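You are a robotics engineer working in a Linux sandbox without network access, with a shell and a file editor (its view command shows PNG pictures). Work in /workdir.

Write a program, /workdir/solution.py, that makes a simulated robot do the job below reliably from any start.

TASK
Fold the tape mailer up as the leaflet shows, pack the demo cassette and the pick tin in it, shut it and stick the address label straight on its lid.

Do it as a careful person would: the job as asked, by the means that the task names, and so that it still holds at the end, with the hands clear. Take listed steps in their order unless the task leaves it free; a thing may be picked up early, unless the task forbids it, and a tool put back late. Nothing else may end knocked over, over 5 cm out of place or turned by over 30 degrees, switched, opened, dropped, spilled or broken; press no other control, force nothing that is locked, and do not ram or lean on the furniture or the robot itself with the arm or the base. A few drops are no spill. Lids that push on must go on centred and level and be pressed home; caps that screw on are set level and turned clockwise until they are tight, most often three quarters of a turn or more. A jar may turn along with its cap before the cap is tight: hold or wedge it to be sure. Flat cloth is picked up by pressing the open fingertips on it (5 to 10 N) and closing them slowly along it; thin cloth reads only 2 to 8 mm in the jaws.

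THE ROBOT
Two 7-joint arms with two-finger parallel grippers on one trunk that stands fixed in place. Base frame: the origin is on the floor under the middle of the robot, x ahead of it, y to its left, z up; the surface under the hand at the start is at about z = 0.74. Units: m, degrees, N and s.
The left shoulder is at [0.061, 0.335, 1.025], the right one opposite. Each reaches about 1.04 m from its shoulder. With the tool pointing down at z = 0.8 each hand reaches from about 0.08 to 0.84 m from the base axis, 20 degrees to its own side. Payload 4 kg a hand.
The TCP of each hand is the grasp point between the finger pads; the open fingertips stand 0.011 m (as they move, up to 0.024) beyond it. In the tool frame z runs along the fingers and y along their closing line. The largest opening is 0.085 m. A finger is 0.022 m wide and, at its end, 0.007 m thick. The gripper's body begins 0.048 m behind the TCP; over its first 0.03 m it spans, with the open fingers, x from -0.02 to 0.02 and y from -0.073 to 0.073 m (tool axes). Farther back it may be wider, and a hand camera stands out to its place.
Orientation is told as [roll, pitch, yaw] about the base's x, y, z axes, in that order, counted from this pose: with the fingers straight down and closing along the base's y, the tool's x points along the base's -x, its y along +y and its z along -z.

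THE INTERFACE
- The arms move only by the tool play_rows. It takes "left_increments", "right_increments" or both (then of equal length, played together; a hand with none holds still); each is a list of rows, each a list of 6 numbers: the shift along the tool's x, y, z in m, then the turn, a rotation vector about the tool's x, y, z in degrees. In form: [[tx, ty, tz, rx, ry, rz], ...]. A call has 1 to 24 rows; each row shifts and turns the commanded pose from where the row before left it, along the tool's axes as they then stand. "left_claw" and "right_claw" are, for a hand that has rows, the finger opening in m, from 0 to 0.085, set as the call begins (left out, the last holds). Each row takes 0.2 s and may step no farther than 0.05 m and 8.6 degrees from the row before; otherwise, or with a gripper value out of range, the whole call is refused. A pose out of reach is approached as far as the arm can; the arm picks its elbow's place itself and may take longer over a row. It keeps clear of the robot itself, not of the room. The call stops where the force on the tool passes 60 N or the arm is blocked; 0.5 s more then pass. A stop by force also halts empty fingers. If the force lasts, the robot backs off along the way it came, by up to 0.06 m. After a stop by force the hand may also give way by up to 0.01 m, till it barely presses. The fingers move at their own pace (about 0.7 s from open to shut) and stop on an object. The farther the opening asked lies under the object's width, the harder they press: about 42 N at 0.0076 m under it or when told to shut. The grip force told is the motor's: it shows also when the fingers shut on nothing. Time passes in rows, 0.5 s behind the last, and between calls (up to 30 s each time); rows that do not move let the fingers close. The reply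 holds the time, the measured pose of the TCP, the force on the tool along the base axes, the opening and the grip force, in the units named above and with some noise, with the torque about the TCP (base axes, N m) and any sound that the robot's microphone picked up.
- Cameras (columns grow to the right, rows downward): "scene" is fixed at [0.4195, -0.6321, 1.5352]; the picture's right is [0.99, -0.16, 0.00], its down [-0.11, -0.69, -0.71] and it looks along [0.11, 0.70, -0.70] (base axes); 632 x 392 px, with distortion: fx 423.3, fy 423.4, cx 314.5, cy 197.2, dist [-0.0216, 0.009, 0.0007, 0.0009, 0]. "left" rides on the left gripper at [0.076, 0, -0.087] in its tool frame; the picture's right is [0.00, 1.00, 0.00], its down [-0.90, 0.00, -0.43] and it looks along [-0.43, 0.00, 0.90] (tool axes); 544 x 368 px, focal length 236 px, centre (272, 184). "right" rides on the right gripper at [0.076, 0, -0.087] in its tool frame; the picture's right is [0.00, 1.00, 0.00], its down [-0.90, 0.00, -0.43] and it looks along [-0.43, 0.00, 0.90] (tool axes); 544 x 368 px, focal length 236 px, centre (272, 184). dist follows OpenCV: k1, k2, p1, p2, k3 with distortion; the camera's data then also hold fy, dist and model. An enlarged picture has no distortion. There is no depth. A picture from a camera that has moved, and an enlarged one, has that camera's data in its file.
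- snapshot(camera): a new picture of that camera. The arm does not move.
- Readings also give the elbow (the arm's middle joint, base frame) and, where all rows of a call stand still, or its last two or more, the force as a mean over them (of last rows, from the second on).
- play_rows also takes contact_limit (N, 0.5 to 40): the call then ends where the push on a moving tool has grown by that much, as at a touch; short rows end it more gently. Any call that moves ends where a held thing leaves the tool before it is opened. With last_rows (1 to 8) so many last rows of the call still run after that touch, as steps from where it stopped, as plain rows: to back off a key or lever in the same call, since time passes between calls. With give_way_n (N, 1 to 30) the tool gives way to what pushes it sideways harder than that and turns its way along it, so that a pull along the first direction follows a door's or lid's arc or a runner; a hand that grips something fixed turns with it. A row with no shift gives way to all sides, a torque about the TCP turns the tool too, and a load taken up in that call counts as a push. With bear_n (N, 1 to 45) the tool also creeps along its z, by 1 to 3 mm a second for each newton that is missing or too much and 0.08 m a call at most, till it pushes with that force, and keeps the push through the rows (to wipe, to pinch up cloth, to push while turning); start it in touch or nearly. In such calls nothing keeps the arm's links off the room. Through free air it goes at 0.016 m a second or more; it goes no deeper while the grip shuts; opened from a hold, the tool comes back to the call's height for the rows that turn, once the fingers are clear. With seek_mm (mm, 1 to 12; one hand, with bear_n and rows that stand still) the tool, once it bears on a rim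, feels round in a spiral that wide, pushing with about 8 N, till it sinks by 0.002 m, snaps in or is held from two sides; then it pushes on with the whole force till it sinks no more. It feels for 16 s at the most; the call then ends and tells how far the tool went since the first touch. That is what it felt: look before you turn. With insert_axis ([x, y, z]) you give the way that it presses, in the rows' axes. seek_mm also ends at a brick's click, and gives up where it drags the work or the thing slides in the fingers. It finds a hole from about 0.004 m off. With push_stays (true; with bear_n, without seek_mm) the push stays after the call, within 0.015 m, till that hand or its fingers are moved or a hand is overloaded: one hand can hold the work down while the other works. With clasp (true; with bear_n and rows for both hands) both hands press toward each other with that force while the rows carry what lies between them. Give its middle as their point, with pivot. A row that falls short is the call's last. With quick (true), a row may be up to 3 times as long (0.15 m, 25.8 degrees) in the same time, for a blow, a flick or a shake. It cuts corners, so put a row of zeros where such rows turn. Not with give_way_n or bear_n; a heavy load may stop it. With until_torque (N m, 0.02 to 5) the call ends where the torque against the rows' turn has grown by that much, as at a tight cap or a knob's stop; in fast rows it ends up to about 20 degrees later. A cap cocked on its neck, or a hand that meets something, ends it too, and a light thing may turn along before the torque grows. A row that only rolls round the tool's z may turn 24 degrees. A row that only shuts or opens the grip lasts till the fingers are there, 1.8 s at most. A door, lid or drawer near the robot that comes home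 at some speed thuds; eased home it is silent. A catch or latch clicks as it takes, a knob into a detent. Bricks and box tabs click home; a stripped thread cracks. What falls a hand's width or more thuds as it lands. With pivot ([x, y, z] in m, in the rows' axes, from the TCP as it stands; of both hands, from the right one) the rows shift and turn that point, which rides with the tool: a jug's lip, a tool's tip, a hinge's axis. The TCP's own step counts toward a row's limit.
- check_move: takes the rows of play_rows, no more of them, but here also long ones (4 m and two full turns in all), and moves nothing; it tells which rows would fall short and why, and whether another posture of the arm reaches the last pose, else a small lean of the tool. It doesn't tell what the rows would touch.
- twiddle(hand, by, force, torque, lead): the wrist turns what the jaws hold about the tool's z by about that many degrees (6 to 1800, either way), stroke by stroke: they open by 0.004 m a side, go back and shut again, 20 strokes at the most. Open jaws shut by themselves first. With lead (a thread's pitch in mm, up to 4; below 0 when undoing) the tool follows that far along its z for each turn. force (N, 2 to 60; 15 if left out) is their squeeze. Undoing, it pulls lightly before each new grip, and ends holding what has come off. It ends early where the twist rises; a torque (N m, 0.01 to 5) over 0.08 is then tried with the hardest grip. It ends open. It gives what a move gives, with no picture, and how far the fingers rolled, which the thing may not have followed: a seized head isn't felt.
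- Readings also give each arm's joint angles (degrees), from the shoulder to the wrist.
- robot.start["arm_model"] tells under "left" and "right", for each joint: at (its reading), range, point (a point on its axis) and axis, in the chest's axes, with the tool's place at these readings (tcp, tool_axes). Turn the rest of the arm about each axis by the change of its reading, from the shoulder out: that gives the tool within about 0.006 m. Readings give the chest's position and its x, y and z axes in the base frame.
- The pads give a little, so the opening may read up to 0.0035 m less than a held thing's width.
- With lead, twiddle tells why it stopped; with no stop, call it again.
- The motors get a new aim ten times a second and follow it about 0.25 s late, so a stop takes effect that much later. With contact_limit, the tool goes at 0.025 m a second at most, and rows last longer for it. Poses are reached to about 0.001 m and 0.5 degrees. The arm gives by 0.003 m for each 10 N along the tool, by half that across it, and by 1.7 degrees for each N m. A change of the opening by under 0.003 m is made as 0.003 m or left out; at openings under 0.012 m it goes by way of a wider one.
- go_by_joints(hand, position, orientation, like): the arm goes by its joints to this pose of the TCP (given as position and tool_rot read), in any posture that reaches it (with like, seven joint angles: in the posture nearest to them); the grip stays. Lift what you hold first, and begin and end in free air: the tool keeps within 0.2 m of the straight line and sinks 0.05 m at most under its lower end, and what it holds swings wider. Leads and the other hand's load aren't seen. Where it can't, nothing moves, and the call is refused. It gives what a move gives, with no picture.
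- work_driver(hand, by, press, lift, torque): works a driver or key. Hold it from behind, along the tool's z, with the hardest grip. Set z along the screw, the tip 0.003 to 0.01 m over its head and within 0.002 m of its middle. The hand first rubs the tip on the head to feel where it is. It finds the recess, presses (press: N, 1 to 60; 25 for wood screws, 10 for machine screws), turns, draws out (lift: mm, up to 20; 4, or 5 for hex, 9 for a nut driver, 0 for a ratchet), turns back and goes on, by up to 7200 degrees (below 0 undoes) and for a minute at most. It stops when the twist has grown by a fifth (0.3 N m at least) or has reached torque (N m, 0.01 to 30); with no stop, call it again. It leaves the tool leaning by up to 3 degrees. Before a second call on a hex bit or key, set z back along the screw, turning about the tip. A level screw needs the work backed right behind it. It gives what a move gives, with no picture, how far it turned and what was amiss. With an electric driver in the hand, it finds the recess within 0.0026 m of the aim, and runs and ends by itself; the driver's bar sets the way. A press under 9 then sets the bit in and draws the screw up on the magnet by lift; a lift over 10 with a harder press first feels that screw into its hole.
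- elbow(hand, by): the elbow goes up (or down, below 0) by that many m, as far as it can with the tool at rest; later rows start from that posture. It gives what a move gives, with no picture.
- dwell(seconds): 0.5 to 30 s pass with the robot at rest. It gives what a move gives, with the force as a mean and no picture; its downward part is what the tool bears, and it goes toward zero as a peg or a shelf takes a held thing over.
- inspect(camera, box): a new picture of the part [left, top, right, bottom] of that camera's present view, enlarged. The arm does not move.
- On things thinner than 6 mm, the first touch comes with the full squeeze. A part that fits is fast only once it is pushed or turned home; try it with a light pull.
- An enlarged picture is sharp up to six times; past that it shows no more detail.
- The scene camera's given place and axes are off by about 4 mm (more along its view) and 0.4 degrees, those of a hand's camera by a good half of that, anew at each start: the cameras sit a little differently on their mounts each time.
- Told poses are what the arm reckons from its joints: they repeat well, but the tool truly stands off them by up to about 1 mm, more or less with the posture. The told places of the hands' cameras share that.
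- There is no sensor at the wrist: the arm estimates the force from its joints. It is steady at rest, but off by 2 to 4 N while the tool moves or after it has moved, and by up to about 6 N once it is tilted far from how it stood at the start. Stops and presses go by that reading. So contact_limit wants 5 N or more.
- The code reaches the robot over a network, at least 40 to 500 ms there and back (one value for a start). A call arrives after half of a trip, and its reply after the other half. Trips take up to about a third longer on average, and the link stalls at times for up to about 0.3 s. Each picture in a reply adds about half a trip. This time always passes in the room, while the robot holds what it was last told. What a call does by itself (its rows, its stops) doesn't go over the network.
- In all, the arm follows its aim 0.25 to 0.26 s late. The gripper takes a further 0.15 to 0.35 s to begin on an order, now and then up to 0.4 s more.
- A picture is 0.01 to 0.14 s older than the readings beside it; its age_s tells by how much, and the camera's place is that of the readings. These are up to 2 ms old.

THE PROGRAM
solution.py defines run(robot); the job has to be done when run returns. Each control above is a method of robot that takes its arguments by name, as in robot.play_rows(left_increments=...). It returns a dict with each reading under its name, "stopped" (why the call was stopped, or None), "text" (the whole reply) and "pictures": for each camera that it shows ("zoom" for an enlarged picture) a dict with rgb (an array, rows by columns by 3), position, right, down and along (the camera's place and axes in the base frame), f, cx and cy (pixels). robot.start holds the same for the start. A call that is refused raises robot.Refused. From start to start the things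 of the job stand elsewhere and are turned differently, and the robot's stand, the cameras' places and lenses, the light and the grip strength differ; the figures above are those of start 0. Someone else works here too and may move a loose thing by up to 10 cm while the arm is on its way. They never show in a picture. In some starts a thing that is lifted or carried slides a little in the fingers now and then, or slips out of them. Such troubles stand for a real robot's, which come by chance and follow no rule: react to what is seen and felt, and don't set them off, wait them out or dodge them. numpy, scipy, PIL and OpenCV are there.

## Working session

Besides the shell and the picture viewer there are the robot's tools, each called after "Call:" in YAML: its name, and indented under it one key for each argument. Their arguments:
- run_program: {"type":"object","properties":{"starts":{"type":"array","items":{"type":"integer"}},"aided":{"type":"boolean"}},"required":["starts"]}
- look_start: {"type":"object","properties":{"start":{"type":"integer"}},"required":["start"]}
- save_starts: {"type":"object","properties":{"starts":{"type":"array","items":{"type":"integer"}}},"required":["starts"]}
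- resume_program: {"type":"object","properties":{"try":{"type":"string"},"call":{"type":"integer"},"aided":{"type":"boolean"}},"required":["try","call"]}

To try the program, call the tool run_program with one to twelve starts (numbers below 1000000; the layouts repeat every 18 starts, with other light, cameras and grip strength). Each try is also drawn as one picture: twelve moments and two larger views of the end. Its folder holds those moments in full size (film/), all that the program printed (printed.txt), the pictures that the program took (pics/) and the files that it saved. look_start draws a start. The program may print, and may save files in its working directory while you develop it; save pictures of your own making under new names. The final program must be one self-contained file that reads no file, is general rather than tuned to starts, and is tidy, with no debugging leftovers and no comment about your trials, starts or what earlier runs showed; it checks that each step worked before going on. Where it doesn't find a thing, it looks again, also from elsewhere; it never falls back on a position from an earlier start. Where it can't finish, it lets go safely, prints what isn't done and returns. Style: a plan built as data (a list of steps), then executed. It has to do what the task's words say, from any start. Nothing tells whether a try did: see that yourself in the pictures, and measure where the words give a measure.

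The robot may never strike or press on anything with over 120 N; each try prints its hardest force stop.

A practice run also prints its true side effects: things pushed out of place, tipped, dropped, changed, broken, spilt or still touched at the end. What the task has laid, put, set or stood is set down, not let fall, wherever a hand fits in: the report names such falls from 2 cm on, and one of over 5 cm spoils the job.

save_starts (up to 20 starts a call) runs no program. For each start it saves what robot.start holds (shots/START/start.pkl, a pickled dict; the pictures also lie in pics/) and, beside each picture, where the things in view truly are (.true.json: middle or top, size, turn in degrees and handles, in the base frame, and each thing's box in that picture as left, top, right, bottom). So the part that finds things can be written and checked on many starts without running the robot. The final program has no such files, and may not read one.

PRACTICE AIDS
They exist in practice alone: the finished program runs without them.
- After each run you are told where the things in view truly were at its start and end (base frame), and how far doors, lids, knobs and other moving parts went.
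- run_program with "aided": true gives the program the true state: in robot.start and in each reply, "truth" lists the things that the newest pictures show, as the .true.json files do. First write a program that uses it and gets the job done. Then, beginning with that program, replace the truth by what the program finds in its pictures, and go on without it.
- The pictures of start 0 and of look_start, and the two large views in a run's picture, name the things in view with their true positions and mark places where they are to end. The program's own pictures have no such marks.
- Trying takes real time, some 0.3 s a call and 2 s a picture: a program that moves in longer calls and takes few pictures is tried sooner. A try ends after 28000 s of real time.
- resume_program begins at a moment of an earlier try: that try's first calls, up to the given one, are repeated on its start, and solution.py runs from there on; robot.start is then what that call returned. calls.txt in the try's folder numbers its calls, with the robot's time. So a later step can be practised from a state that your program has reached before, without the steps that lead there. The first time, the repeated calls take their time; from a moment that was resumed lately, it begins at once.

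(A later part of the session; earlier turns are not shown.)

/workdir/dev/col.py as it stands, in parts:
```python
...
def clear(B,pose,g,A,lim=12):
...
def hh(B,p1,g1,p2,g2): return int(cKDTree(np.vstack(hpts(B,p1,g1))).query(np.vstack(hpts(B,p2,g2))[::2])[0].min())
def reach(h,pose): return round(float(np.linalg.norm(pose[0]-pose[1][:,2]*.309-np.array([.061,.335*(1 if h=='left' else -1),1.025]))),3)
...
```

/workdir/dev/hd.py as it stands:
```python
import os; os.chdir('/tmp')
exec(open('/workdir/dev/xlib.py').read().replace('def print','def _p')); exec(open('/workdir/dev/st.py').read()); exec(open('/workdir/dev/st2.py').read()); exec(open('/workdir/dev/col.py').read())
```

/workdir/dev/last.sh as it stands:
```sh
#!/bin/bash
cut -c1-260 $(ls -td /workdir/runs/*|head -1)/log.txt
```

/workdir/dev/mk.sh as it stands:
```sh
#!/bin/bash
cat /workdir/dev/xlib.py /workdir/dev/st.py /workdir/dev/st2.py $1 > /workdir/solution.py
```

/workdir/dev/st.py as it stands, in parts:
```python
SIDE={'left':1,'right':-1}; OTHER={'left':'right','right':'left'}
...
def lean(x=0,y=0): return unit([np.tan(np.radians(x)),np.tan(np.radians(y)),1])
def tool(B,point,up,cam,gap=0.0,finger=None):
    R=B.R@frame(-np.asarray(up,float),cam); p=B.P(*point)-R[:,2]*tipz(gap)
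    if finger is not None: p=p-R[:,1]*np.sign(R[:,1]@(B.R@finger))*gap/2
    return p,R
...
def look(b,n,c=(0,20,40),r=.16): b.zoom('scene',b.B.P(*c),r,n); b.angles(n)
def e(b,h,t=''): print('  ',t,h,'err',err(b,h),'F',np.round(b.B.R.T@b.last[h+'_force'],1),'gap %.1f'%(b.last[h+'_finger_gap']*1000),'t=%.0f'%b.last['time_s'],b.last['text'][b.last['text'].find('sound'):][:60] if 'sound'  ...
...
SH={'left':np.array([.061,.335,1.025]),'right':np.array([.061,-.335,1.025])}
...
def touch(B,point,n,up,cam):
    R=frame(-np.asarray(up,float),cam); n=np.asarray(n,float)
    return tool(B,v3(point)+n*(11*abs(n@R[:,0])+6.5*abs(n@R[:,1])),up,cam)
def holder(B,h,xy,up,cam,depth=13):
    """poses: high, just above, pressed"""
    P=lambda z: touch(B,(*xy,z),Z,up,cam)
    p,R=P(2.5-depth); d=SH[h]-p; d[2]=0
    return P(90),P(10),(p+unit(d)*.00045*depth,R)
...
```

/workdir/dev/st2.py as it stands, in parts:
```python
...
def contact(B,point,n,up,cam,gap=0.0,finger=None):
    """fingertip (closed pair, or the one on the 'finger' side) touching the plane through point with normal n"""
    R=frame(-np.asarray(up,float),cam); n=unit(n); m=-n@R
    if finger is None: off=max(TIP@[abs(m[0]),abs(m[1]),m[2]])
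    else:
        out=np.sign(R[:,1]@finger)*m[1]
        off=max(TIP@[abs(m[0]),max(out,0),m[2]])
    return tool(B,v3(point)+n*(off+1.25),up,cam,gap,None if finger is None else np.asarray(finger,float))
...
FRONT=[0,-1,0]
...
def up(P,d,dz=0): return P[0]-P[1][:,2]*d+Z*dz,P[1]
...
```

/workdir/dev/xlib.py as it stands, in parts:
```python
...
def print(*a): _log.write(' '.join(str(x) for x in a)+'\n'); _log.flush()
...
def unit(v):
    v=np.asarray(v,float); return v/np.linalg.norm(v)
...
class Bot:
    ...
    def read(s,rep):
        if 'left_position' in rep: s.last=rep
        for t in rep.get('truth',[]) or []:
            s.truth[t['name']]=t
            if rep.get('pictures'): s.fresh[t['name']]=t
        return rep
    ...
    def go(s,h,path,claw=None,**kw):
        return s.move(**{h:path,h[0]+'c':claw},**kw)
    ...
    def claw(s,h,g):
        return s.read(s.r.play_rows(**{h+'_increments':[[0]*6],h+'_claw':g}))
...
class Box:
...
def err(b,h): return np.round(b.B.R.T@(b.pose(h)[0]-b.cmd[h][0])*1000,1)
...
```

```bash
cd /workdir/dev
awk '$2>200' ../runs/052_start9/calls.txt | tr '\n' ';'; cat > c3.py <<'E'
exec(open('/workdir/dev/hd.py').read())
B=Box((.42,.03),90)
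A={'front':82,'back':81,'lid':1,'tuck':23,'fear+':90,'bear+':90,'out+':90,'top+':50,'in+':125}
T=lambda x,y,z,t,u=0:tool(B,(x,y,z),lean(u,-t),FRONT)
for L in (T(78,-18,25,15),T(78,-15,25,25),T(78,-18,25,20,8)):
  print('L',clear(B,L,.012,A,10),reach('left',L))
  for y,fw,t in((28,-8,45),(28,0,45),(22,0,45),(22,-8,45),(25,-5,52)):
    R=contact(B,(78,y,57),Z,lean(-t,fw),FRONT); print(y,fw,t,hh(B,L,.014,R,0),clear(B,R,0,A,10),reach('right',R))
E
python3 c3.py
```

```text
126 201.4 s play_rows;127 203.2 s play_rows;128 204.5 s play_rows;129 206.1 s play_rows;130 207.2 s play_rows;131 208.5 s play_rows;132 209.8 s play_rows;133 210.1 s snapshot;134 211.8 s play_rows;135 213.9 s play_rows;136 214.1 s inspect;137 215.7 s play_rows;138 216.6 s play_rows;139 216.8 s inspect;140 218.3 s play_rows;141 219.5 s play_rows;142 221.0 s play_rows;143 221.2 s inspect;144 222.6 s play_rows;145 222.8 s inspect;146 224.2 s play_rows;147 224.4 s inspect;148 226.5 s play_rows;149 226.7 s inspect;150 228.9 s play_rows;151 230.1 s play_rows;152 230.3 s inspect;L {'f:fear+': 3, 'H:fear+': 3, 'f:out+': -1, 'H:out+': 2, 'f:top+': 0, 'H:top+': 0, 'f:in+': 2, 'H:in+': 0} 0.519
28 -8 45 0 {'H:lid': -1, 'H:tuck': -1, 'f:bear+': 7, 'f:out+': 7, 'f:top+': 0, 'f:in+': 0} 0.42
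28 0 45 4 {'H:lid': 0, 'H:tuck': -1, 'f:bear+': 5, 'f:out+': 7, 'f:top+': 1, 'f:in+': 1} 0.391
22 0 45 1 {'H:lid': 0, 'H:tuck': -1, 'f:bear+': 6, 'f:out+': 7, 'f:top+': 1, 'f:in+': 1} 0.396
22 -8 45 1 {'H:lid': 4, 'H:tuck': 1, 'f:bear+': 8, 'f:out+': 7, 'f:top+': 1, 'f:in+': 0} 0.425
25 -5 52 9 {'H:lid': -1, 'H:tuck': -1, 'f:bear+': 7, 'f:out+': 8, 'f:top+': 2, 'f:in+': 2} 0.396
L {'H:front': 9, 'f:fear+': 3, 'H:fear+': 0, 'f:out+': -1, 'H:out+': 0, 'f:top+': -1, 'H:top+': -1, 'f:in+': 2, 'H:in+': -1} 0.564
28 -8 45 14 {'H:lid': -1, 'H:tuck': -1, 'f:bear+': 7, 'f:out+': 7, 'f:top+': 0, 'f:in+': 0} 0.42
28 0 45 22 {'H:lid': 0, 'H:tuck': -1, 'f:bear+': 5, 'f:out+': 7, 'f:top+': 1, 'f:in+': 1} 0.391
22 0 45 16 {'H:lid': 0, 'H:tuck': -1, 'f:bear+': 6, 'f:out+': 7, 'f:top+': 1, 'f:in+': 1} 0.396
22 -8 45 8 {'H:lid': 4, 'H:tuck': 1, 'f:bear+': 8, 'f:out+': 7, 'f:top+': 1, 'f:in+': 0} 0.425
25 -5 52 18 {'H:lid': -1, 'H:tuck': -1, 'f:bear+': 7, 'f:out+': 8, 'f:top+': 2, 'f:in+': 2} 0.396
L {'f:fear+': 2, 'H:fear+': 2, 'f:out+': -1, 'H:out+': 0, 'f:top+': 1, 'H:top+': -1, 'f:in+': 1, 'H:in+': -1} 0.526
28 -8 45 17 {'H:lid': -1, 'H:tuck': -1, 'f:bear+': 7, 'f:out+': 7, 'f:top+': 0, 'f:in+': 0} 0.42
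28 0 45 22 {'H:lid': 0, 'H:tuck': -1, 'f:bear+': 5, 'f:out+': 7, 'f:top+': 1, 'f:in+': 1} 0.391
22 0 45 19 {'H:lid': 0, 'H:tuck': -1, 'f:bear+': 6, 'f:out+': 7, 'f:top+': 1, 'f:in+': 1} 0.396
22 -8 45 15 {'H:lid': 4, 'H:tuck': 1, 'f:bear+': 8, 'f:out+': 7, 'f:top+': 1, 'f:in+': 0} 0.425
25 -5 52 27 {'H:lid': -1, 'H:tuck': -1, 'f:bear+': 7, 'f:out+': 8, 'f:top+': 2, 'f:in+': 2} 0.396
```

```bash
cd /workdir/dev; cat > c3.py <<'E'
exec(open('/workdir/dev/hd.py').read())
B=Box((.42,.03),90)
A={'front':82,'back':81,'lid':1,'tuck':23,'fear+':90,'bear+':90,'out+':90,'top+':40,'in+':130}
O=lambda y,z,t,fw,g:tool(B,(85,y,z),lean(t,-fw),FRONT,g,[1,0,0])
O=lambda y,z,t,fw,g:tool(B,(85,y,z),lean(t,-fw),FRONT,g,np.array([1.,0,0]))
Pn=lambda x,y,t,fw,z=5:touch(B,(x,y,z),Z,lean(-t,-fw),FRONT)
for y,t,fw in((-24,45,0),(-20,45,3),(-24,50,0),(0,45,8),(-10,45,5)):
  R=Pn(69,y,t,fw); print('R',y,t,fw,clear(B,R,0,A,12),reach('right',R),[hh(B,O(*a),a[-1],R,0) for a in((0,21,10,8,.026),(12,21,10,8,.026),(12,36,20,5,.026),(0,36,20,5,.026))], [hh(B,touch(B,(80,yy,58),Z,lean(tt,-5),FRONT),0,R,0) for yy,tt in((0,45),(10,10))])
for a in((0,21,10,8,.026),(12,21,10,8,.026),(12,36,20,5,.026),(0,36,20,5,.026)): print(a,clear(B,O(*a),a[-1],A,10))
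for yy,tt in((0,45),(0,10),(10,10)): p=touch(B,(80,yy,62),Z,lean(tt,-5),FRONT); print(clear(B,p,0,A,15),reach('left',p))
E
python3 c3.py; sed -n '/^def roll_paths/,/^def ang/p' st2.py
```

```text
R -24 45 0 {'f:base': 3, 'H:front': 8, 'f:fear+': 5, 'f:out+': 9, 'f:in+': 0, 'f:table': 4} 0.433 [0, 0, 1, 1] [26, 10]
R -20 45 3 {'f:base': 3, 'H:front': 9, 'f:fear+': 5, 'f:out+': 8, 'f:in+': -1, 'f:table': 4} 0.441 [0, 0, 1, 1] [26, 10]
R -24 50 0 {'f:base': 2, 'H:front': 7, 'f:fear+': 6, 'f:out+': 9, 'f:in+': 0, 'f:table': 4} 0.427 [0, 0, 9, 5] [31, 19]
R 0 45 8 {'f:base': 3, 'f:fear+': 4, 'f:bear+': 6, 'f:out+': 8, 'f:in+': -1, 'f:table': 4} 0.442 [0, 0, 0, 1] [25, 10]
R -10 45 5 {'f:base': 3, 'f:fear+': 5, 'f:bear+': 7, 'f:out+': 8, 'f:in+': -1, 'f:table': 4} 0.439 [0, 0, 1, 1] [26, 10]
(0, 21, 10, 8, 0.026) {'f:fear+': 4, 'H:fear+': 9, 'f:bear+': 4, 'f:out+': 0, 'H:out+': 1, 'f:top+': 6, 'H:top+': -1, 'H:in+': 2}
(12, 21, 10, 8, 0.026) {'f:fear+': 7, 'f:bear+': 4, 'f:out+': 1, 'H:out+': 1, 'f:top+': 6, 'H:top+': 0, 'H:in+': 2}
(12, 36, 20, 5, 0.026) {'f:fear+': 9, 'f:bear+': 4, 'f:out+': 1, 'f:top+': 7, 'f:in+': 8}
(0, 36, 20, 5, 0.026) {'f:fear+': 4, 'f:bear+': 4, 'f:out+': 0, 'f:top+': 7, 'f:in+': 8}
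{'f:out+': 4, 'f:top+': 3, 'f:in+': 3} 0.38
{'f:out+': 5, 'f:top+': 1, 'f:in+': 1} 0.435
{'f:bear+': 13, 'f:out+': 5, 'f:top+': 1, 'f:in+': 1} 0.426
def roll_paths(B,s,g=.045):
    u=np.array([s,0,0.]); f=-u
    C=lambda H,r,a,t:contact(B,*on((s*H[0],0,H[1]),u,r,a),tilted(u,t),FRONT,g,f)
    P=[C((83.5,1.2),103,a,45) for a in(30,45,60,75,90)]+[C((82,56.7),r,a,45) for r,a in[(44,110),(40,130),(36,150),(32,170)]]
    O=lambda z,t,g:tool(B,(s*85,0,z),lean(s*t,-10*(45-t)/45),FRONT,g,u)
    return P,[O(25,45,g),O(21,35,g),O(19,24,g)],O(21,10,.026),O(22,0,.009)
def ang(b,t=''): b.snap('left'); b.snap('right'); b.angles(t)
```

```bash
cd /workdir/dev; cat > c3.py <<'E'
exec(open('/workdir/dev/hd.py').read())
B=Box((.42,.03),90)
A={'front':82,'back':81,'lid':1,'tuck':23,'fear+':90,'bear+':90,'out+':90,'top+':20,'in+':130}
O=lambda y,z,t,fw,g:tool(B,(85,y,z),lean(t,-fw),FRONT,g,np.array([1.,0,0]))
Pn=lambda x,y,t,fw,z=5:touch(B,(x,y,z),Z,lean(-t,-fw),FRONT)
As=((10,25,30,5,.025),(10,27,35,5,.025),(14,27,33,5,.025))
for x,z in((40,20),(55,12),(69,5),(74,4)):
 for y,t,fw in((-20,50,0),(-14,50,3)):
  R=Pn(x,y,t,fw,z); print('R',x,y,t,fw,clear(B,R,0,A|{'out-':90,'top-':90,'in-':90,'fear-':90,'bear-':90},12),[hh(B,O(*a),a[-1],R,0) for a in As])
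for a in As: print(a,clear(B,O(*a),a[-1],A,10))
E
python3 c3.py
```

```text
R 40 -20 50 0 {'H:fear-': 6, 'H:bear-': 11, 'H:out-': 10, 'H:top-': 9, 'H:in-': 3} [16, 18, 19]
R 40 -14 50 3 {'H:fear-': 6, 'H:bear-': 9, 'H:out-': 9, 'H:top-': 9, 'H:in-': 3} [14, 16, 16]
R 55 -20 50 0 {'f:base': 9, 'H:front': 12, 'f:in+': -1, 'f:table': 11} [10, 13, 15]
R 55 -14 50 3 {'f:base': 9, 'f:in+': -1, 'f:table': 11} [6, 10, 11]
R 69 -20 50 0 {'f:base': 2, 'H:front': 11, 'f:fear+': 6, 'f:out+': 9, 'f:in+': -1, 'f:table': 4} [8, 10, 13]
R 69 -14 50 3 {'f:base': 2, 'f:fear+': 5, 'f:bear+': 10, 'f:out+': 9, 'f:in+': -1, 'f:table': 4} [3, 7, 9]
R 74 -20 50 0 {'f:base': 1, 'H:front': 11, 'f:fear+': 1, 'f:out+': 4, 'f:in+': -1, 'f:table': 3} [7, 9, 10]
R 74 -14 50 3 {'f:base': 1, 'f:fear+': 1, 'f:bear+': 8, 'f:out+': 4, 'f:in+': -1, 'f:table': 3} [3, 5, 7]
(10, 25, 30, 5, 0.025) {'f:fear+': 6, 'f:bear+': 4, 'f:out+': 0, 'f:top+': 2, 'H:top+': 6, 'f:in+': 2, 'H:in+': 6}
(10, 27, 35, 5, 0.025) {'f:fear+': 6, 'f:bear+': 4, 'f:out+': 0, 'f:top+': 1, 'H:top+': 10, 'f:in+': 1, 'H:in+': 10}
(14, 27, 33, 5, 0.025) {'f:fear+': 10, 'f:bear+': 4, 'f:out+': 0, 'f:top+': 2, 'H:top+': 9, 'f:in+': 1, 'H:in+': 9}
```

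```bash
cd /workdir/dev; cat > e37.py <<'E'
def run(robot):
    b=Bot(robot); h='left'; o='right'; s=1; b.B=B=Box((.419,.029),90)
    hold=holder(B,'right',(-20,-8),lean(-38,-10),FRONT); b.cmd[o]=hold[2]
    LK=lambda n:look(b,n+str(s),(s*70,0,40),.1)
    O=lambda y,z,t,fw,g,x=85:tool(B,(s*x,y,z),lean(s*t,-fw),FRONT,g,np.array([s,0,0.]))
    Pn=lambda x,z,y=-20,t=50:touch(B,(s*x,y,z),Z,lean(-s*t,0),FRONT)
    b.go(h,[O(0,23,14,7,.03),O(0,26,33,5,.03)],claw=.03); b.go(h,[O(13,27,33,5,.025)]*2,claw=.025); e(b,h,'tilted'); LK('m')
    b.go(o,[hold[1],touch(B,(0,-12,14),Z,lean(-40,-8),FRONT),Pn(40,16,t=47)]); e(b,o,'in'); LK('n')
    b.go(o,[Pn(52,11),Pn(62,6),Pn(70,5),Pn(76,5)],v=.01); e(b,o,'pinned'); e(b,h); LK('o')
    x=76+s*err(b,o)[0]; print('x',x)
    p=Pn(x,-10); d=SH[o]-p[0]; d[2]=0
    b.go(o,[Pn(76,1),(p[0]+unit(d)*.004+B.R@[s*.002,0,0],p[1])],v=.006); e(b,o,'pressed'); b.keep={o:b.cmd[o]}
    b.go(h,[O(13,27,33,5,.04,88)]*2+[up(O(13,27,33,5,.04,88),.06)],claw=.04); e(b,o); LK('p')
    T=lambda z,x=80:touch(B,(s*x,0,z),Z,lean(s*42,-5),FRONT)
    b.go(h,[T(85,95),T(75)],claw=0); b.go(h,T(66))
    for i,z in enumerate((56,50,44,38)):
        b.go(h,T(z),v=.003); e(b,h,'down'); e(b,o); LK('q%d'%i)
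        if b.last['left_force'][2]>38: break
    b.go(h,T(80)); LK('r'); b.go(o,[Pn(x,6),Pn(x-25,20)]); LK('s')
E
./mk.sh e37.py
```

```text
(no output)
```

Call:
resume_program:
  try: "052_start9"
  call: 133
  aided: true

```text
start 9: the program ran to its end; ended at 234 s after 24 calls; force stops 0; side effects: none; picture: runs/053_start9/film.png
truly, at the start (base frame, m): tape mailer middle [0.494, 0.085, 0.741], turned 153.0 degrees; demo cassette middle [0.575, 0.369, 0.786], turned 9.0 degrees; tape mailer inside top [0.492, 0.082, 0.743], turned 153.0 degrees; pick tin middle [0.587, 0.3, 0.76], turned 9.0 degrees; address label middle [0.46, -0.27, 0.816], turned -75.0 degrees; order board middle [0.58, 0.339, 0.751], turned 9.0 degrees; tape mailer right front ear middle [0.438, 0.198, 0.741], turned to -0.0 degrees (shut 90.0, open 0.0); tape mailer front wall middle [0.529, 0.153, 0.741], turned to 0.0 degrees (shut 90.0, open 0.0); tape mailer lid middle [0.426, -0.05, 0.741], turned to -0.0 degrees (shut 90.0, open 0.0); tape mailer left lid wing middle [0.507, -0.091, 0.741], turned to 0.0 degrees (shut 90.0, open 0.0); tape mailer tuck flap middle [0.393, -0.113, 0.741], turned to -0.0 degrees (shut 90.0, open 0.0); tape mailer left front ear middle [0.618, 0.107, 0.741], turned to -0.0 degrees (shut 90.0, open 0.0); label feeder middle [0.513, -0.256, 0.777], turned -75.0 degrees; tape mailer back wall middle [0.46, 0.017, 0.741], turned to -0.0 degrees (shut 90.0, open 0.0); tape mailer right outer wall middle [0.395, 0.136, 0.741], turned to -0.0 degrees (shut 90.0, open 0.0); tape mailer left back ear middle [0.55, -0.027, 0.741], turned to 0.0 degrees (shut 90.0, open 0.0)
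truly, at the end (base frame, m): tape mailer middle [0.425, 0.043, 0.742], turned 99.0 degrees; demo cassette middle [0.575, 0.369, 0.786], turned 9.0 degrees; tape mailer inside top [0.421, 0.042, 0.743], turned 99.0 degrees; pick tin middle [0.587, 0.3, 0.76], turned 9.0 degrees; tape mailer front wall middle [0.477, 0.051, 0.768], turned to 82.0 degrees (shut 90.0, open 0.0); tape mailer right inner wall middle [0.411, 0.133, 0.797], turned to 78.1 degrees (shut 90.0, open 0.0); tape mailer right wall top middle [0.406, 0.159, 0.788], turned to 38.2 degrees (shut 90.0, open 0.0); tape mailer back wall middle [0.372, 0.035, 0.769], turned to 81.4 degrees (shut 90.0, open 0.0); tape mailer right lid wing middle [0.348, 0.124, 0.843], turned to 1.4 degrees (shut 90.0, open 0.0); tape mailer right front ear middle [0.443, 0.13, 0.77], turned to 80.9 degrees (shut 90.0, open 0.0); tape mailer right outer wall middle [0.409, 0.142, 0.763], turned to 51.7 degrees (shut 90.0, open 0.0); tape mailer right back ear middle [0.38, 0.12, 0.77], turned to 82.5 degrees (shut 90.0, open 0.0); tape mailer lid middle [0.362, 0.033, 0.843], turned to 0.9 degrees (shut 90.0, open 0.0); tape mailer left front ear middle [0.495, -0.048, 0.767], turned to -7.1 degrees (shut 90.0, open 0.0); tape mailer tuck flap middle [0.361, 0.033, 0.913], turned to 22.7 degrees (shut 90.0, open 0.0); tape mailer left outer wall middle [0.442, -0.067, 0.742], turned to -0.0 degrees (shut 90.0, open 0.0)
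truly, parts that move: tape mailer right front ear turns from 90 (shut) to 0 (open) degrees: -0 at the start, -7.1 to 141.8 on the way, 80.9 at the end; tape mailer front wall turns from 90 (shut) to 0 (open) degrees: 0 at the start, 0 to 86.3 on the way, 82 at the end; tape mailer lid turns from 90 (shut) to 0 (open) degrees: -0 at the start, -0 to 1.2 on the way, 0.9 at the end; tape mailer left lid wing turns from 90 (shut) to 0 (open) degrees: 0 at the start, 0 to 0.2 on the way, 0.2 at the end; tape mailer tuck flap turns from 90 (shut) to 0 (open) degrees: -0 at the start, -0 to 22.7 on the way, 22.7 at the end; tape mailer left front ear turns from 90 (shut) to 0 (open) degrees: -0 at the start, -7.1 to -0 on the way, -7.1 at the end; tape mailer back wall turns from 90 (shut) to 0 (open) degrees: -0 at the start, -0 to 83.4 on the way, 81.4 at the end; tape mailer right outer wall turns from 90 (shut) to 0 (open) degrees: -0 at the start, -0 to 91.3 on the way, 51.7 at the end
```

```bash
cd /workdir/dev; ./last.sh
```

```text
   tilted left err [ 0.  -2.  -0.1] F [-1.4 -2.9  1.6] gap 25.2 t=213 
m1 back=81 front=82 -backear=-7 -frontear=-7 +backear=89 +frontear=89 +inner=133 +outer=90 +walltop=11 [0.418, 0.029, 0.741] 91.0
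   in right err [-0.1 -0.8 -0.6] F [-1.4 -1.1 -0.6] gap 0.0 t=215 
n1 back=81 front=82 -frontear=-7 +backear=89 +frontear=89 +inner=133 +outer=90 +walltop=11 [0.416, 0.03, 0.741] 90.0
   pinned right err [-4.4 -2.5 -3. ] F [-9.1 -0.9 -3.4] gap 0.0 t=218 
    left err [ 5.3 -0.5 -0.7] F [7.8 1.1 2. ] gap 26.5 t=218 
o1 back=81 front=82 -frontear=-7 +backear=90 +frontear=90 +inner=127 +outer=90 +walltop=39 [0.427, 0.036, 0.742] 97.0
x 71.6
   pressed right err [ 2.  -4.8 11.6] F [-3.  -3.9 22.5] gap 0.0 t=220 
    right err [ 1.9 -4.7 11.6] F [-3.5 -3.9 23. ] gap 0.0 t=221 
p1 back=81 front=82 -frontear=-7 +backear=90 +frontear=90 +inner=124 +outer=90 +walltop=46 tuckflap=23 [0.427, 0.035, 0.741] 97.0
   down left err [ 0.1 -0.1  2.9] F [1.1 0.  8.9] gap 0.0 t=226 
    right err [ 1.9 -4.5 11.6] F [-3.1 -3.8 22.5] gap 0.0 t=226 
q01 back=82 front=82 -frontear=-7 +backear=90 +frontear=90 +inner=122 +outer=90 +walltop=48 tuckflap=23 [0.427, 0.035, 0.741] 97.0
   down left err [-0.  -0.1  5.8] F [ 0.4  1.1 16.2] gap 0.0 t=227 
    right err [ 1.9 -4.5 11.6] F [-3.  -3.8 22.5] gap 0.0 t=227 
q11 back=82 front=82 -frontear=-7 +backear=89 +frontear=89 +inner=98 +outer=89 +walltop=74 tuckflap=23 [0.427, 0.035, 0.741] 97.0
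   down left err [-0.2  0.1 11.4] F [ 2.4  1.8 29.6] gap 0.0 t=229 
    right err [ 1.9 -4.4 11.6] F [-2.9 -3.9 22.2] gap 0.0 t=229 
q21 back=81 front=82 -frontear=-7 +backear=89 +frontear=89 +inner=98 +outer=90 +walltop=74 tuckflap=23 [0.427, 0.035, 0.741] 97.0
   down left err [ 0.3  0.2 17.1] F [ 5.   3.2 45.8] gap 0.0 t=230 
    right err [ 1.9 -4.4 11.6] F [-2.9 -4.  22. ] gap 0.0 t=230 
q31 back=81 front=82 -frontear=-7 +backear=89 +frontear=89 +inner=97 +outer=89 +walltop=75 tuckflap=23 [0.427, 0.035, 0.741] 97.0
r1 back=81 front=82 -frontear=-7 +backear=89 +frontear=89 +inner=106 +outer=89 +walltop=66 tuckflap=23 [0.427, 0.035, 0.741] 97.0
s1 back=81 front=82 -frontear=-7 +backear=82 +frontear=81 +inner=78 +outer=52 +walltop=38 tuckflap=23 [0.425, 0.043, 0.742] 99.0
```

```bash
cd /workdir/dev; cat > c3.py <<'E'
exec(open('/workdir/dev/hd.py').read())
B=Box((.42,.03),90)
A={'front':82,'back':85,'lid':1,'tuck':25,'fear+':90,'bear+':90,'out+':90,'top+':50,'in+':125}
T=lambda x,y,z,t,u=0:tool(B,(x,y,z),lean(u,-t),FRONT)
for a in ((79,-12,33,35,0),(79,-12,33,35,8),(79,-8,33,40,5),(79,-16,33,30,5)):
  L=T(*a); print('L',a,clear(B,L,.012,A,8),reach('left',L))
  for y,fw,t in((12,-5,50),(16,-8,50),(16,-8,45),(10,-3,45)):
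    R=touch(B,(78,y,58),Z,lean(-t,fw),FRONT); print('   ',y,fw,t,hh(B,L,.018,R,0),{k:v for k,v in clear(B,R,0,A,14).items() if k[0]=='H'})
E
python3 c3.py
```

```text
L (79, -12, 33, 35, 0) {'f:fear+': 4, 'H:fear+': 1, 'f:out+': 0, 'H:out+': -1, 'f:top+': 0, 'H:top+': -1, 'f:in+': 2, 'H:in+': 0} 0.606
    12 -5 50 14 {'H:lid': 0, 'H:tuck': -1}
    16 -8 50 17 {'H:lid': 0, 'H:tuck': -1}
    16 -8 45 17 {'H:lid': 1, 'H:tuck': -1}
    10 -3 45 13 {'H:lid': 0, 'H:tuck': -1}
L (79, -12, 33, 35, 8) {'f:fear+': 3, 'H:fear+': 2, 'f:out+': 0, 'H:out+': -1, 'f:top+': 1, 'H:top+': 0, 'f:in+': 1, 'H:in+': 0} 0.592
    12 -5 50 12 {'H:lid': 0, 'H:tuck': -1}
    16 -8 50 15 {'H:lid': 0, 'H:tuck': -1}
    16 -8 45 16 {'H:lid': 1, 'H:tuck': -1}
    10 -3 45 11 {'H:lid': 0, 'H:tuck': -1}
L (79, -8, 33, 40, 5) {'H:front': 7, 'f:fear+': 3, 'H:fear+': 0, 'f:bear+': 8, 'f:out+': 0, 'H:out+': -1, 'f:top+': 2, 'H:top+': -1, 'f:in+': 2, 'H:in+': 0} 0.615
    12 -5 50 11 {'H:lid': 0, 'H:tuck': -1}
    16 -8 50 13 {'H:lid': 0, 'H:tuck': -1}
    16 -8 45 14 {'H:lid': 1, 'H:tuck': -1}
    10 -3 45 10 {'H:lid': 0, 'H:tuck': -1}
L (79, -16, 33, 30, 5) {'f:fear+': 3, 'H:fear+': 4, 'f:out+': 0, 'H:out+': 2, 'f:top+': 2, 'H:top+': 0, 'f:in+': 2, 'H:in+': 0} 0.578
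    12 -5 50 15 {'H:lid': 0, 'H:tuck': -1}
    16 -8 50 18 {'H:lid': 0, 'H:tuck': -1}
    16 -8 45 17 {'H:lid': 1, 'H:tuck': -1}
    10 -3 45 14 {'H:lid': 0, 'H:tuck': -1}
```

```bash
cd /workdir/dev; cat > c3.py <<'E'
exec(open('/workdir/dev/hd.py').read())
B=Box((.42,.03),90)
A={'front':82,'back':83,'lid':1,'tuck':23,'fear+':90,'bear+':90,'out+':90,'top+':50,'in+':125}
T=lambda x,y,z,t,u=0:tool(B,(x,y,z),lean(u,-t),FRONT)
for a in ((79,-20,37,30,3),(79,-22,37,33,3),(79,-24,36,28,3)):
  L=T(*a); print('L',a,clear(B,L,.012,A,8),reach('left',L))
  for y,fw,t in((12,-13,48),(16,-16,48),(20,-20,46),(8,-10,48)):
    R=touch(B,(78,y,58),Z,lean(-t,fw),FRONT); print('   ',y,fw,t,hh(B,L,.018,R,0),{k:v for k,v in clear(B,R,0,A,14).items() if k[0]=='H'},reach('right',R))
E
python3 c3.py
```

```text
L (79, -20, 37, 30, 3) {'f:fear+': 4, 'f:out+': 0, 'H:out+': 6, 'f:top+': 1, 'H:top+': 4, 'f:in+': 2, 'H:in+': 4} 0.586
    12 -13 48 13 {'H:tuck': 13} 0.445
    16 -16 48 13 {} 0.452
    20 -20 46 10 {} 0.47
    8 -10 48 13 {'H:tuck': 12} 0.437
L (79, -22, 37, 33, 3) {'f:front': 7, 'H:front': 5, 'f:fear+': 4, 'H:fear+': 7, 'f:out+': 0, 'H:out+': 6, 'f:top+': 1, 'H:top+': 5, 'f:in+': 2, 'H:in+': 5} 0.601
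    12 -13 48 16 {'H:tuck': 13} 0.445
    16 -16 48 13 {} 0.452
    20 -20 46 10 {} 0.47
    8 -10 48 15 {'H:tuck': 12} 0.437
L (79, -24, 36, 28, 3) {'f:front': 7, 'H:front': 7, 'f:fear+': 4, 'f:out+': 0, 'H:out+': 7, 'f:top+': 1, 'H:top+': 6, 'f:in+': 2, 'H:in+': 6} 0.581
    12 -13 48 13 {'H:tuck': 13} 0.445
    16 -16 48 13 {} 0.452
    20 -20 46 10 {} 0.47
    8 -10 48 13 {'H:tuck': 12} 0.437
```

```bash
cd /workdir/dev; cat >> st2.py <<'E'
def click(b,h,hold,lk=True):
    o=OTHER[h]; s=SIDE[h]; B=b.B
    LK=lambda n:look(b,n+str(s),(s*70,0,40),.1) if lk else None
    T=lambda x,y,z,t:tool(B,(s*x,y,z),lean(s*3,-t),FRONT)
    R=lambda x,z:touch(B,(s*x,13,z),Z,lean(-s*48,-13),FRONT)
    b.go(h,[T(73,-4,28,12),T(73,-19,37,31)],claw=.028); b.go(h,[T(77.5,-19,37,31)]*2,claw=.014); e(b,h,'14'); LK('m')
    b.go(o,[hold[1],R(-10,50),R(40,76),R(78,74),R(78,66)],v=.04); b.keep={}
    b.go(o,R(78,51),v=.004); e(b,o,'press'); LK('n')
    b.claw(h,.005); e(b,h,'squeezed'); LK('o')
    b.go(o,R(78,44),v=.004); e(b,o,'press'); LK('p')
    b.claw(h,.02); e(b,h,'opened'); LK('q')
    b.go(o,[R(78,72),R(20,80)]); LK('r')
E
cat > e38.py <<'E'
def run(robot):
    b=Bot(robot); h='left'; o='right'; s=1; b.B=B=Box((.419,.029),90)
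    hold=holder(B,'right',(-20,-8),lean(-38,-10),FRONT); b.cmd[o]=hold[2]
    click(b,h,hold)
    b.go(h,up(b.cmd[h],.07)); look(b,'s',(0,0,40),.12)
E
./mk.sh e38.py
```

```text
(no output)
```

Call:
resume_program:
  try: "052_start9"
  call: 133
  aided: true

```text
start 9: the program ran to its end; ended at 229 s after 16 calls; force stops 0; side effects: post box front is still touched; post box right side is still touched; post box right inner is still touched; picture: runs/054_start9/film.png
truly, at the start (base frame, m): tape mailer middle [0.494, 0.085, 0.741], turned 153.0 degrees; demo cassette middle [0.575, 0.369, 0.786], turned 9.0 degrees; tape mailer inside top [0.492, 0.082, 0.743], turned 153.0 degrees; pick tin middle [0.587, 0.3, 0.76], turned 9.0 degrees; address label middle [0.46, -0.27, 0.816], turned -75.0 degrees; order board middle [0.58, 0.339, 0.751], turned 9.0 degrees; tape mailer right front ear middle [0.438, 0.198, 0.741], turned to -0.0 degrees (shut 90.0, open 0.0); tape mailer front wall middle [0.529, 0.153, 0.741], turned to 0.0 degrees (shut 90.0, open 0.0); tape mailer lid middle [0.426, -0.05, 0.741], turned to -0.0 degrees (shut 90.0, open 0.0); tape mailer left lid wing middle [0.507, -0.091, 0.741], turned to 0.0 degrees (shut 90.0, open 0.0); tape mailer tuck flap middle [0.393, -0.113, 0.741], turned to -0.0 degrees (shut 90.0, open 0.0); tape mailer left front ear middle [0.618, 0.107, 0.741], turned to -0.0 degrees (shut 90.0, open 0.0); label feeder middle [0.513, -0.256, 0.777], turned -75.0 degrees; tape mailer back wall middle [0.46, 0.017, 0.741], turned to -0.0 degrees (shut 90.0, open 0.0); tape mailer right outer wall middle [0.395, 0.136, 0.741], turned to -0.0 degrees (shut 90.0, open 0.0); tape mailer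 left back ear middle [0.55, -0.027, 0.741], turned to 0.0 degrees (shut 90.0, open 0.0)
truly, at the end (base frame, m): tape mailer middle [0.469, 0.04, 0.78], turned 90.0 degrees; demo cassette middle [0.575, 0.369, 0.786], turned 9.0 degrees; tape mailer inside top [0.465, 0.04, 0.78], turned 90.0 degrees; pick tin middle [0.587, 0.3, 0.76], turned 9.0 degrees; address label middle [0.46, -0.27, 0.816], turned -75.0 degrees; tape mailer right front ear middle [0.488, 0.115, 0.829], turned to 89.1 degrees (shut 90.0, open 0.0); tape mailer lid middle [0.373, 0.031, 0.85], turned to 0.7 degrees (shut 90.0, open 0.0); tape mailer right wall top middle [0.448, 0.115, 0.844], turned to 39.0 degrees (shut 90.0, open 0.0); tape mailer right inner wall middle [0.456, 0.103, 0.823], turned to 114.2 degrees (shut 90.0, open 0.0); tape mailer right outer wall middle [0.459, 0.12, 0.816], turned to 88.6 degrees (shut 90.0, open 0.0); tape mailer back wall middle [0.41, 0.039, 0.786], turned to 81.5 degrees (shut 90.0, open 0.0); tape mailer right back ear middle [0.429, 0.118, 0.805], turned to 89.1 degrees (shut 90.0, open 0.0); tape mailer front wall middle [0.508, 0.034, 0.824], turned to 81.5 degrees (shut 90.0, open 0.0); tape mailer tuck flap middle [0.347, 0.022, 0.915], turned to 22.7 degrees (shut 90.0, open 0.0); tape mailer right lid wing middle [0.373, 0.122, 0.863], turned to 1.4 degrees (shut 90.0, open 0.0); tape mailer left lid wing middle [0.372, -0.06, 0.838], turned to 0.2 degrees (shut 90.0, open 0.0)
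truly, parts that move: tape mailer right front ear turns from 90 (shut) to 0 (open) degrees: -0 at the start, -0 to 90 on the way, 89.1 at the end; tape mailer front wall turns from 90 (shut) to 0 (open) degrees: 0 at the start, 0 to 82.2 on the way, 81.5 at the end; tape mailer lid turns from 90 (shut) to 0 (open) degrees: -0 at the start, -0 to 1 on the way, 0.7 at the end; tape mailer left lid wing turns from 90 (shut) to 0 (open) degrees: 0 at the start, 0 to 0.2 on the way, 0.2 at the end; tape mailer tuck flap turns from 90 (shut) to 0 (open) degrees: -0 at the start, -0 to 22.7 on the way, 22.7 at the end; tape mailer left front ear turns from 90 (shut) to 0 (open) degrees: -0 at the start, -7.1 to -0 on the way, -7.1 at the end; tape mailer back wall turns from 90 (shut) to 0 (open) degrees: -0 at the start, -0 to 81.6 on the way, 81.5 at the end; tape mailer right outer wall turns from 90 (shut) to 0 (open) degrees: -0 at the start, -0 to 90.5 on the way, 88.6 at the end
```

```bash
cd /workdir/dev; ./last.sh
```

```text
   14 left err [-2.4 -0.5  0.1] F [-3.8 -0.4  1.1] gap 19.6 t=214 
m1 back=81 front=82 -backear=-7 -frontear=-7 +backear=90 +frontear=90 +inner=133 +outer=90 +walltop=21 [0.419, 0.029, 0.741] 90.0
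   press right err [-1.3 -1.3 -0.2] F [-2.8  0.9  1.7] gap 0.0 t=218 
n1 back=81 front=82 +backear=90 +frontear=90 +inner=129 +outer=90 +walltop=32 tuckflap=23 [0.42, 0.03, 0.745] 90.0
   squeezed left err [ 2.4 -0.8  0. ] F [ 4.  -1.   3.3] gap 14.8 t=219 
o1 back=82 front=82 +backear=90 +frontear=90 +inner=128 +outer=90 +walltop=38 tuckflap=23 [0.42, 0.03, 0.745] 90.0
   press right err [-2.1 -1.3 -0.4] F [-8.1 -0.1  4.4] gap 0.0 t=222 
p1 back=82 front=82 +backear=90 +frontear=90 +inner=123 +outer=90 +walltop=52 tuckflap=23 [0.42, 0.03, 0.745] 90.0
   opened left err [ 6.7 -1.2 -0.4] F [-0.2 -0.8  1.3] gap 20.0 t=225 
q1 back=82 front=82 +backear=89 +frontear=89 +inner=114 +outer=89 +walltop=42 tuckflap=23 [0.418, 0.039, 0.741] 88.0
r1 back=82 front=82 +backear=89 +frontear=89 +inner=114 +outer=89 +walltop=42 tuckflap=23 [0.418, 0.039, 0.741] 89.0
s back=82 front=82 +backear=89 +frontear=89 +inner=114 +outer=89 +walltop=39 tuckflap=23 [0.469, 0.04, 0.78] 90.0
```

```bash
cd /workdir/dev
python3 - <<'E'
s=open('st2.py').read()
i=s.rindex('def click'); t=s[i:]
t=t.replace("R(78,","R(87.5,").replace("b.go(h,[T(77.5,-19,37,31)]*2,claw=.014)","b.go(h,[T(75,-19,37,31)]*2,claw=.019)").replace("b.claw(h,.005)","b.go(h,[T(78,-19,37,31)]*2,claw=.013); e(b,h,'13'); LK('n2'); b.go(h,[T(80,-19,37,31)]*3,claw=.005)")
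open('st2.py','w').write(s[:i]+t)
E
sed -i 's/b.go(h,up(b.cmd\[h\],.07))/b.claw(h,.03); b.go(h,up(b.cmd[h],.07))/' e38.py; ./mk.sh e38.py; sed -i 's/touch(B,(78,y,58)/touch(B,(87.5,y,55)/' c3.py; python3 c3.py | head -3
```

```text
L (79, -20, 37, 30, 3) {'f:fear+': 4, 'f:out+': 0, 'H:out+': 6, 'f:top+': 1, 'H:top+': 4, 'f:in+': 2, 'H:in+': 4} 0.586
    12 -13 48 8 {} 0.449
    16 -16 48 6 {} 0.457
```

Call:
resume_program:
  try: "052_start9"
  call: 133
  aided: true

```text
start 9: the program ran to its end; ended at 231 s after 19 calls; force stops 0; side effects: post box right side is still touched; post box right inner is still touched; picture: runs/055_start9/film.png
truly, at the start (base frame, m): tape mailer middle [0.494, 0.085, 0.741], turned 153.0 degrees; demo cassette middle [0.575, 0.369, 0.786], turned 9.0 degrees; tape mailer inside top [0.492, 0.082, 0.743], turned 153.0 degrees; pick tin middle [0.587, 0.3, 0.76], turned 9.0 degrees; address label middle [0.46, -0.27, 0.816], turned -75.0 degrees; order board middle [0.58, 0.339, 0.751], turned 9.0 degrees; tape mailer right front ear middle [0.438, 0.198, 0.741], turned to -0.0 degrees (shut 90.0, open 0.0); tape mailer front wall middle [0.529, 0.153, 0.741], turned to 0.0 degrees (shut 90.0, open 0.0); tape mailer lid middle [0.426, -0.05, 0.741], turned to -0.0 degrees (shut 90.0, open 0.0); tape mailer left lid wing middle [0.507, -0.091, 0.741], turned to 0.0 degrees (shut 90.0, open 0.0); tape mailer tuck flap middle [0.393, -0.113, 0.741], turned to -0.0 degrees (shut 90.0, open 0.0); tape mailer left front ear middle [0.618, 0.107, 0.741], turned to -0.0 degrees (shut 90.0, open 0.0); label feeder middle [0.513, -0.256, 0.777], turned -75.0 degrees; tape mailer back wall middle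 [0.46, 0.017, 0.741], turned to -0.0 degrees (shut 90.0, open 0.0); tape mailer right outer wall middle [0.395, 0.136, 0.741], turned to -0.0 degrees (shut 90.0, open 0.0); tape mailer left back ear middle [0.55, -0.027, 0.741], turned to 0.0 degrees (shut 90.0, open 0.0)
truly, at the end (base frame, m): tape mailer middle [0.462, 0.044, 0.772], turned 89.0 degrees; demo cassette middle [0.575, 0.369, 0.786], turned 9.0 degrees; tape mailer inside top [0.458, 0.044, 0.772], turned 89.0 degrees; pick tin middle [0.587, 0.3, 0.76], turned 9.0 degrees; address label middle [0.46, -0.27, 0.816], turned -75.0 degrees; tape mailer lid middle [0.379, 0.033, 0.857], turned to 0.9 degrees (shut 90.0, open 0.0); tape mailer right wall top middle [0.451, 0.124, 0.84], turned to 42.2 degrees (shut 90.0, open 0.0); tape mailer right front ear middle [0.488, 0.119, 0.817], turned to 87.6 degrees (shut 90.0, open 0.0); tape mailer right inner wall middle [0.453, 0.101, 0.827], turned to 84.2 degrees (shut 90.0, open 0.0); tape mailer back wall middle [0.404, 0.042, 0.787], turned to 81.5 degrees (shut 90.0, open 0.0); tape mailer right outer wall middle [0.458, 0.127, 0.811], turned to 81.6 degrees (shut 90.0, open 0.0); tape mailer right back ear middle [0.426, 0.121, 0.805], turned to 87.5 degrees (shut 90.0, open 0.0); tape mailer front wall middle [0.508, 0.038, 0.808], turned to 82.2 degrees (shut 90.0, open 0.0); tape mailer left lid wing middle [0.378, -0.058, 0.844], turned to 0.2 degrees (shut 90.0, open 0.0); tape mailer tuck flap middle [0.364, 0.023, 0.925], turned to 22.7 degrees (shut 90.0, open 0.0); tape mailer right lid wing middle [0.381, 0.124, 0.87], turned to 1.4 degrees (shut 90.0, open 0.0)
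truly, parts that move: tape mailer right front ear turns from 90 (shut) to 0 (open) degrees: -0 at the start, -0 to 90 on the way, 87.6 at the end; tape mailer front wall turns from 90 (shut) to 0 (open) degrees: 0 at the start, 0 to 82.2 on the way, 82.2 at the end; tape mailer lid turns from 90 (shut) to 0 (open) degrees: -0 at the start, -0 to 1.1 on the way, 0.9 at the end; tape mailer left lid wing turns from 90 (shut) to 0 (open) degrees: 0 at the start, 0 to 0.2 on the way, 0.2 at the end; tape mailer tuck flap turns from 90 (shut) to 0 (open) degrees: -0 at the start, -0 to 22.7 on the way, 22.7 at the end; tape mailer left front ear turns from 90 (shut) to 0 (open) degrees: -0 at the start, -7.1 to -0 on the way, -7.1 at the end; tape mailer back wall turns from 90 (shut) to 0 (open) degrees: -0 at the start, -0 to 81.6 on the way, 81.5 at the end; tape mailer right outer wall turns from 90 (shut) to 0 (open) degrees: -0 at the start, -0 to 90.5 on the way, 81.6 at the end
```

```bash
cd /workdir/dev; ./last.sh
```

```text
   14 left err [-1.  -0.3  0. ] F [-2.2 -1.   0.7] gap 22.0 t=214 
m1 back=81 front=82 -backear=-7 -frontear=-7 +backear=90 +frontear=90 +inner=135 +outer=90 +walltop=15 [0.419, 0.029, 0.741] 90.0
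   press right err [2.3 0.1 7.9] F [-2.   1.8 17.2] gap 0.0 t=218 
n1 back=81 front=82 +backear=90 +frontear=90 +inner=133 +outer=90 +walltop=20 tuckflap=23 [0.419, 0.03, 0.743] 90.0
   13 left err [ 0.5 -0.3 -0.5] F [-0.1 -0.6 -0.2] gap 17.6 t=220 
n21 back=81 front=82 +backear=90 +frontear=90 +inner=130 +outer=90 +walltop=30 tuckflap=23 [0.42, 0.03, 0.744] 90.0
   squeezed left err [ 1.7 -0.4 -0.4] F [ 2.8  0.2 -0.5] gap 11.6 t=222 
o1 back=82 front=82 +backear=90 +frontear=90 +inner=124 +outer=90 +walltop=50 tuckflap=23 [0.42, 0.03, 0.745] 90.0
   press right err [ 1.3 -0.3 12.2] F [-6.3  0.9 25.1] gap 0.0 t=224 
p1 back=82 front=82 +backear=90 +frontear=90 +inner=121 +outer=90 +walltop=57 tuckflap=23 [0.42, 0.03, 0.746] 90.0
   opened left err [ 2.9 -0.3 -0.7] F [-1.3 -0.1 -0.5] gap 20.4 t=226 
q1 back=82 front=82 +backear=89 +frontear=89 +inner=86 +outer=89 +walltop=80 tuckflap=23 [0.42, 0.031, 0.747] 90.0
r1 back=82 front=82 +backear=89 +frontear=89 +inner=98 +outer=88 +walltop=59 tuckflap=23 [0.421, 0.036, 0.741] 91.0
s back=82 front=82 +backear=88 +frontear=88 +inner=84 +outer=82 +walltop=42 tuckflap=23 [0.462, 0.044, 0.772] 89.0
```

```bash
cd /workdir/dev; cat >> st2.py <<'E'
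def click(b,h,hold,lk=True):
    o=OTHER[h]; s=SIDE[h]; B=b.B
    LK=lambda n:look(b,n+str(s),(s*70,0,40),.1) if lk else None
    T=lambda x,y,z,t:tool(B,(s*x,y,z),lean(0,-t),FRONT)
    R=lambda x,z:touch(B,(s*x,13,z),Z,lean(-s*48,-13),FRONT)
    b.go(h,[T(72,-4,28,12),T(71,-19,37,31)],claw=.028); b.go(h,[T(74,-19,37,31)]*2,claw=.019); e(b,h,'19')
    b.go(o,[hold[1],R(-10,50),R(40,76),R(86.5,74),R(86.5,66)],v=.04); b.keep={}
    b.go(o,R(86.5,51),v=.004); e(b,o,'press')
    b.go(h,[T(78.5,-19,37,31)]*3,claw=.005); e(b,h,'squeezed'); LK('n')
    b.go(o,R(86,43),v=.004); e(b,o,'press')
    for i in range(3):
        b.go(h,[T(77,-19,37,31)]*3,claw=.014); e(b,h,'14'); LK('o%d'%i)
        b.go(h,[T(79,-19,37,31)]*3,claw=.005); e(b,h,'squeezed'); e(b,o); LK('p%d'%i)
        if b.truth['tape mailer right wall top']['now']>85: break
    b.go(h,[T(78,-19,37,31)]*3,claw=.025); e(b,h,'opened'); LK('q')
    b.go(o,[R(86,72),R(20,80)]); LK('r')
E
./mk.sh e38.py
```

```text
(no output)
```

Call:
resume_program:
  try: "052_start9"
  call: 133
  aided: true

```text
start 9: the program ran to its end; ended at 239 s after 26 calls; force stops 0; side effects: post box flap is still touched; picture: runs/056_start9/film.png
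truly, at the start (base frame, m): tape mailer middle [0.494, 0.085, 0.741], turned 153.0 degrees; demo cassette middle [0.575, 0.369, 0.786], turned 9.0 degrees; tape mailer inside top [0.492, 0.082, 0.743], turned 153.0 degrees; pick tin middle [0.587, 0.3, 0.76], turned 9.0 degrees; address label middle [0.46, -0.27, 0.816], turned -75.0 degrees; order board middle [0.58, 0.339, 0.751], turned 9.0 degrees; tape mailer right front ear middle [0.438, 0.198, 0.741], turned to -0.0 degrees (shut 90.0, open 0.0); tape mailer front wall middle [0.529, 0.153, 0.741], turned to 0.0 degrees (shut 90.0, open 0.0); tape mailer lid middle [0.426, -0.05, 0.741], turned to -0.0 degrees (shut 90.0, open 0.0); tape mailer left lid wing middle [0.507, -0.091, 0.741], turned to 0.0 degrees (shut 90.0, open 0.0); tape mailer tuck flap middle [0.393, -0.113, 0.741], turned to -0.0 degrees (shut 90.0, open 0.0); tape mailer left front ear middle [0.618, 0.107, 0.741], turned to -0.0 degrees (shut 90.0, open 0.0); label feeder middle [0.513, -0.256, 0.777], turned -75.0 degrees; tape mailer back wall middle [0.46, 0.017, 0.741], turned to -0.0 degrees (shut 90.0, open 0.0); tape mailer right outer wall middle [0.395, 0.136, 0.741], turned to -0.0 degrees (shut 90.0, open 0.0); tape mailer left back ear middle [0.55, -0.027, 0.741], turned to 0.0 degrees (shut 90.0, open 0.0)
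truly, at the end (base frame, m): tape mailer middle [0.419, 0.029, 0.743], turned 89.0 degrees; demo cassette middle [0.575, 0.369, 0.786], turned 9.0 degrees; tape mailer inside top [0.415, 0.029, 0.744], turned 89.0 degrees; pick tin middle [0.587, 0.3, 0.76], turned 9.0 degrees; address label middle [0.46, -0.27, 0.816], turned -75.0 degrees; tape mailer lid middle [0.364, 0.029, 0.844], turned to -0.0 degrees (shut 90.0, open 0.0); tape mailer back wall middle [0.368, 0.029, 0.769], turned to 88.0 degrees (shut 90.0, open 0.0); tape mailer tuck flap middle [0.368, 0.029, 0.914], turned to 21.2 degrees (shut 90.0, open 0.0); tape mailer right wall top middle [0.418, 0.109, 0.798], turned to 80.5 degrees (shut 90.0, open 0.0); tape mailer front wall middle [0.468, 0.028, 0.771], turned to 88.3 degrees (shut 90.0, open 0.0); tape mailer right front ear middle [0.448, 0.109, 0.77], turned to 89.4 degrees (shut 90.0, open 0.0); tape mailer right lid wing middle [0.365, 0.121, 0.844], turned to 1.4 degrees (shut 90.0, open 0.0); tape mailer right inner wall middle [0.419, 0.105, 0.772], turned to 98.7 degrees (shut 90.0, open 0.0); tape mailer left lid wing middle [0.363, -0.062, 0.844], turned to 0.2 degrees (shut 90.0, open 0.0); tape mailer right outer wall middle [0.419, 0.112, 0.77], turned to 89.5 degrees (shut 90.0, open 0.0); tape mailer left back ear middle [0.365, -0.071, 0.767], turned to -7.3 degrees (shut 90.0, open 0.0)
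truly, parts that move: tape mailer right front ear turns from 90 (shut) to 0 (open) degrees: -0 at the start, -0 to 90 on the way, 89.4 at the end; tape mailer front wall turns from 90 (shut) to 0 (open) degrees: 0 at the start, 0 to 88.3 on the way, 88.3 at the end; tape mailer lid turns from 90 (shut) to 0 (open) degrees: -0 at the start, -0 to 1.1 on the way, -0 at the end; tape mailer left lid wing turns from 90 (shut) to 0 (open) degrees: 0 at the start, 0 to 0.2 on the way, 0.2 at the end; tape mailer tuck flap turns from 90 (shut) to 0 (open) degrees: -0 at the start, -0 to 22.7 on the way, 21.2 at the end; tape mailer left front ear turns from 90 (shut) to 0 (open) degrees: -0 at the start, -7.1 to -0 on the way, -7.1 at the end; tape mailer back wall turns from 90 (shut) to 0 (open) degrees: -0 at the start, -0 to 88 on the way, 88 at the end; tape mailer right outer wall turns from 90 (shut) to 0 (open) degrees: -0 at the start, -0 to 90.5 on the way, 89.5 at the end
```

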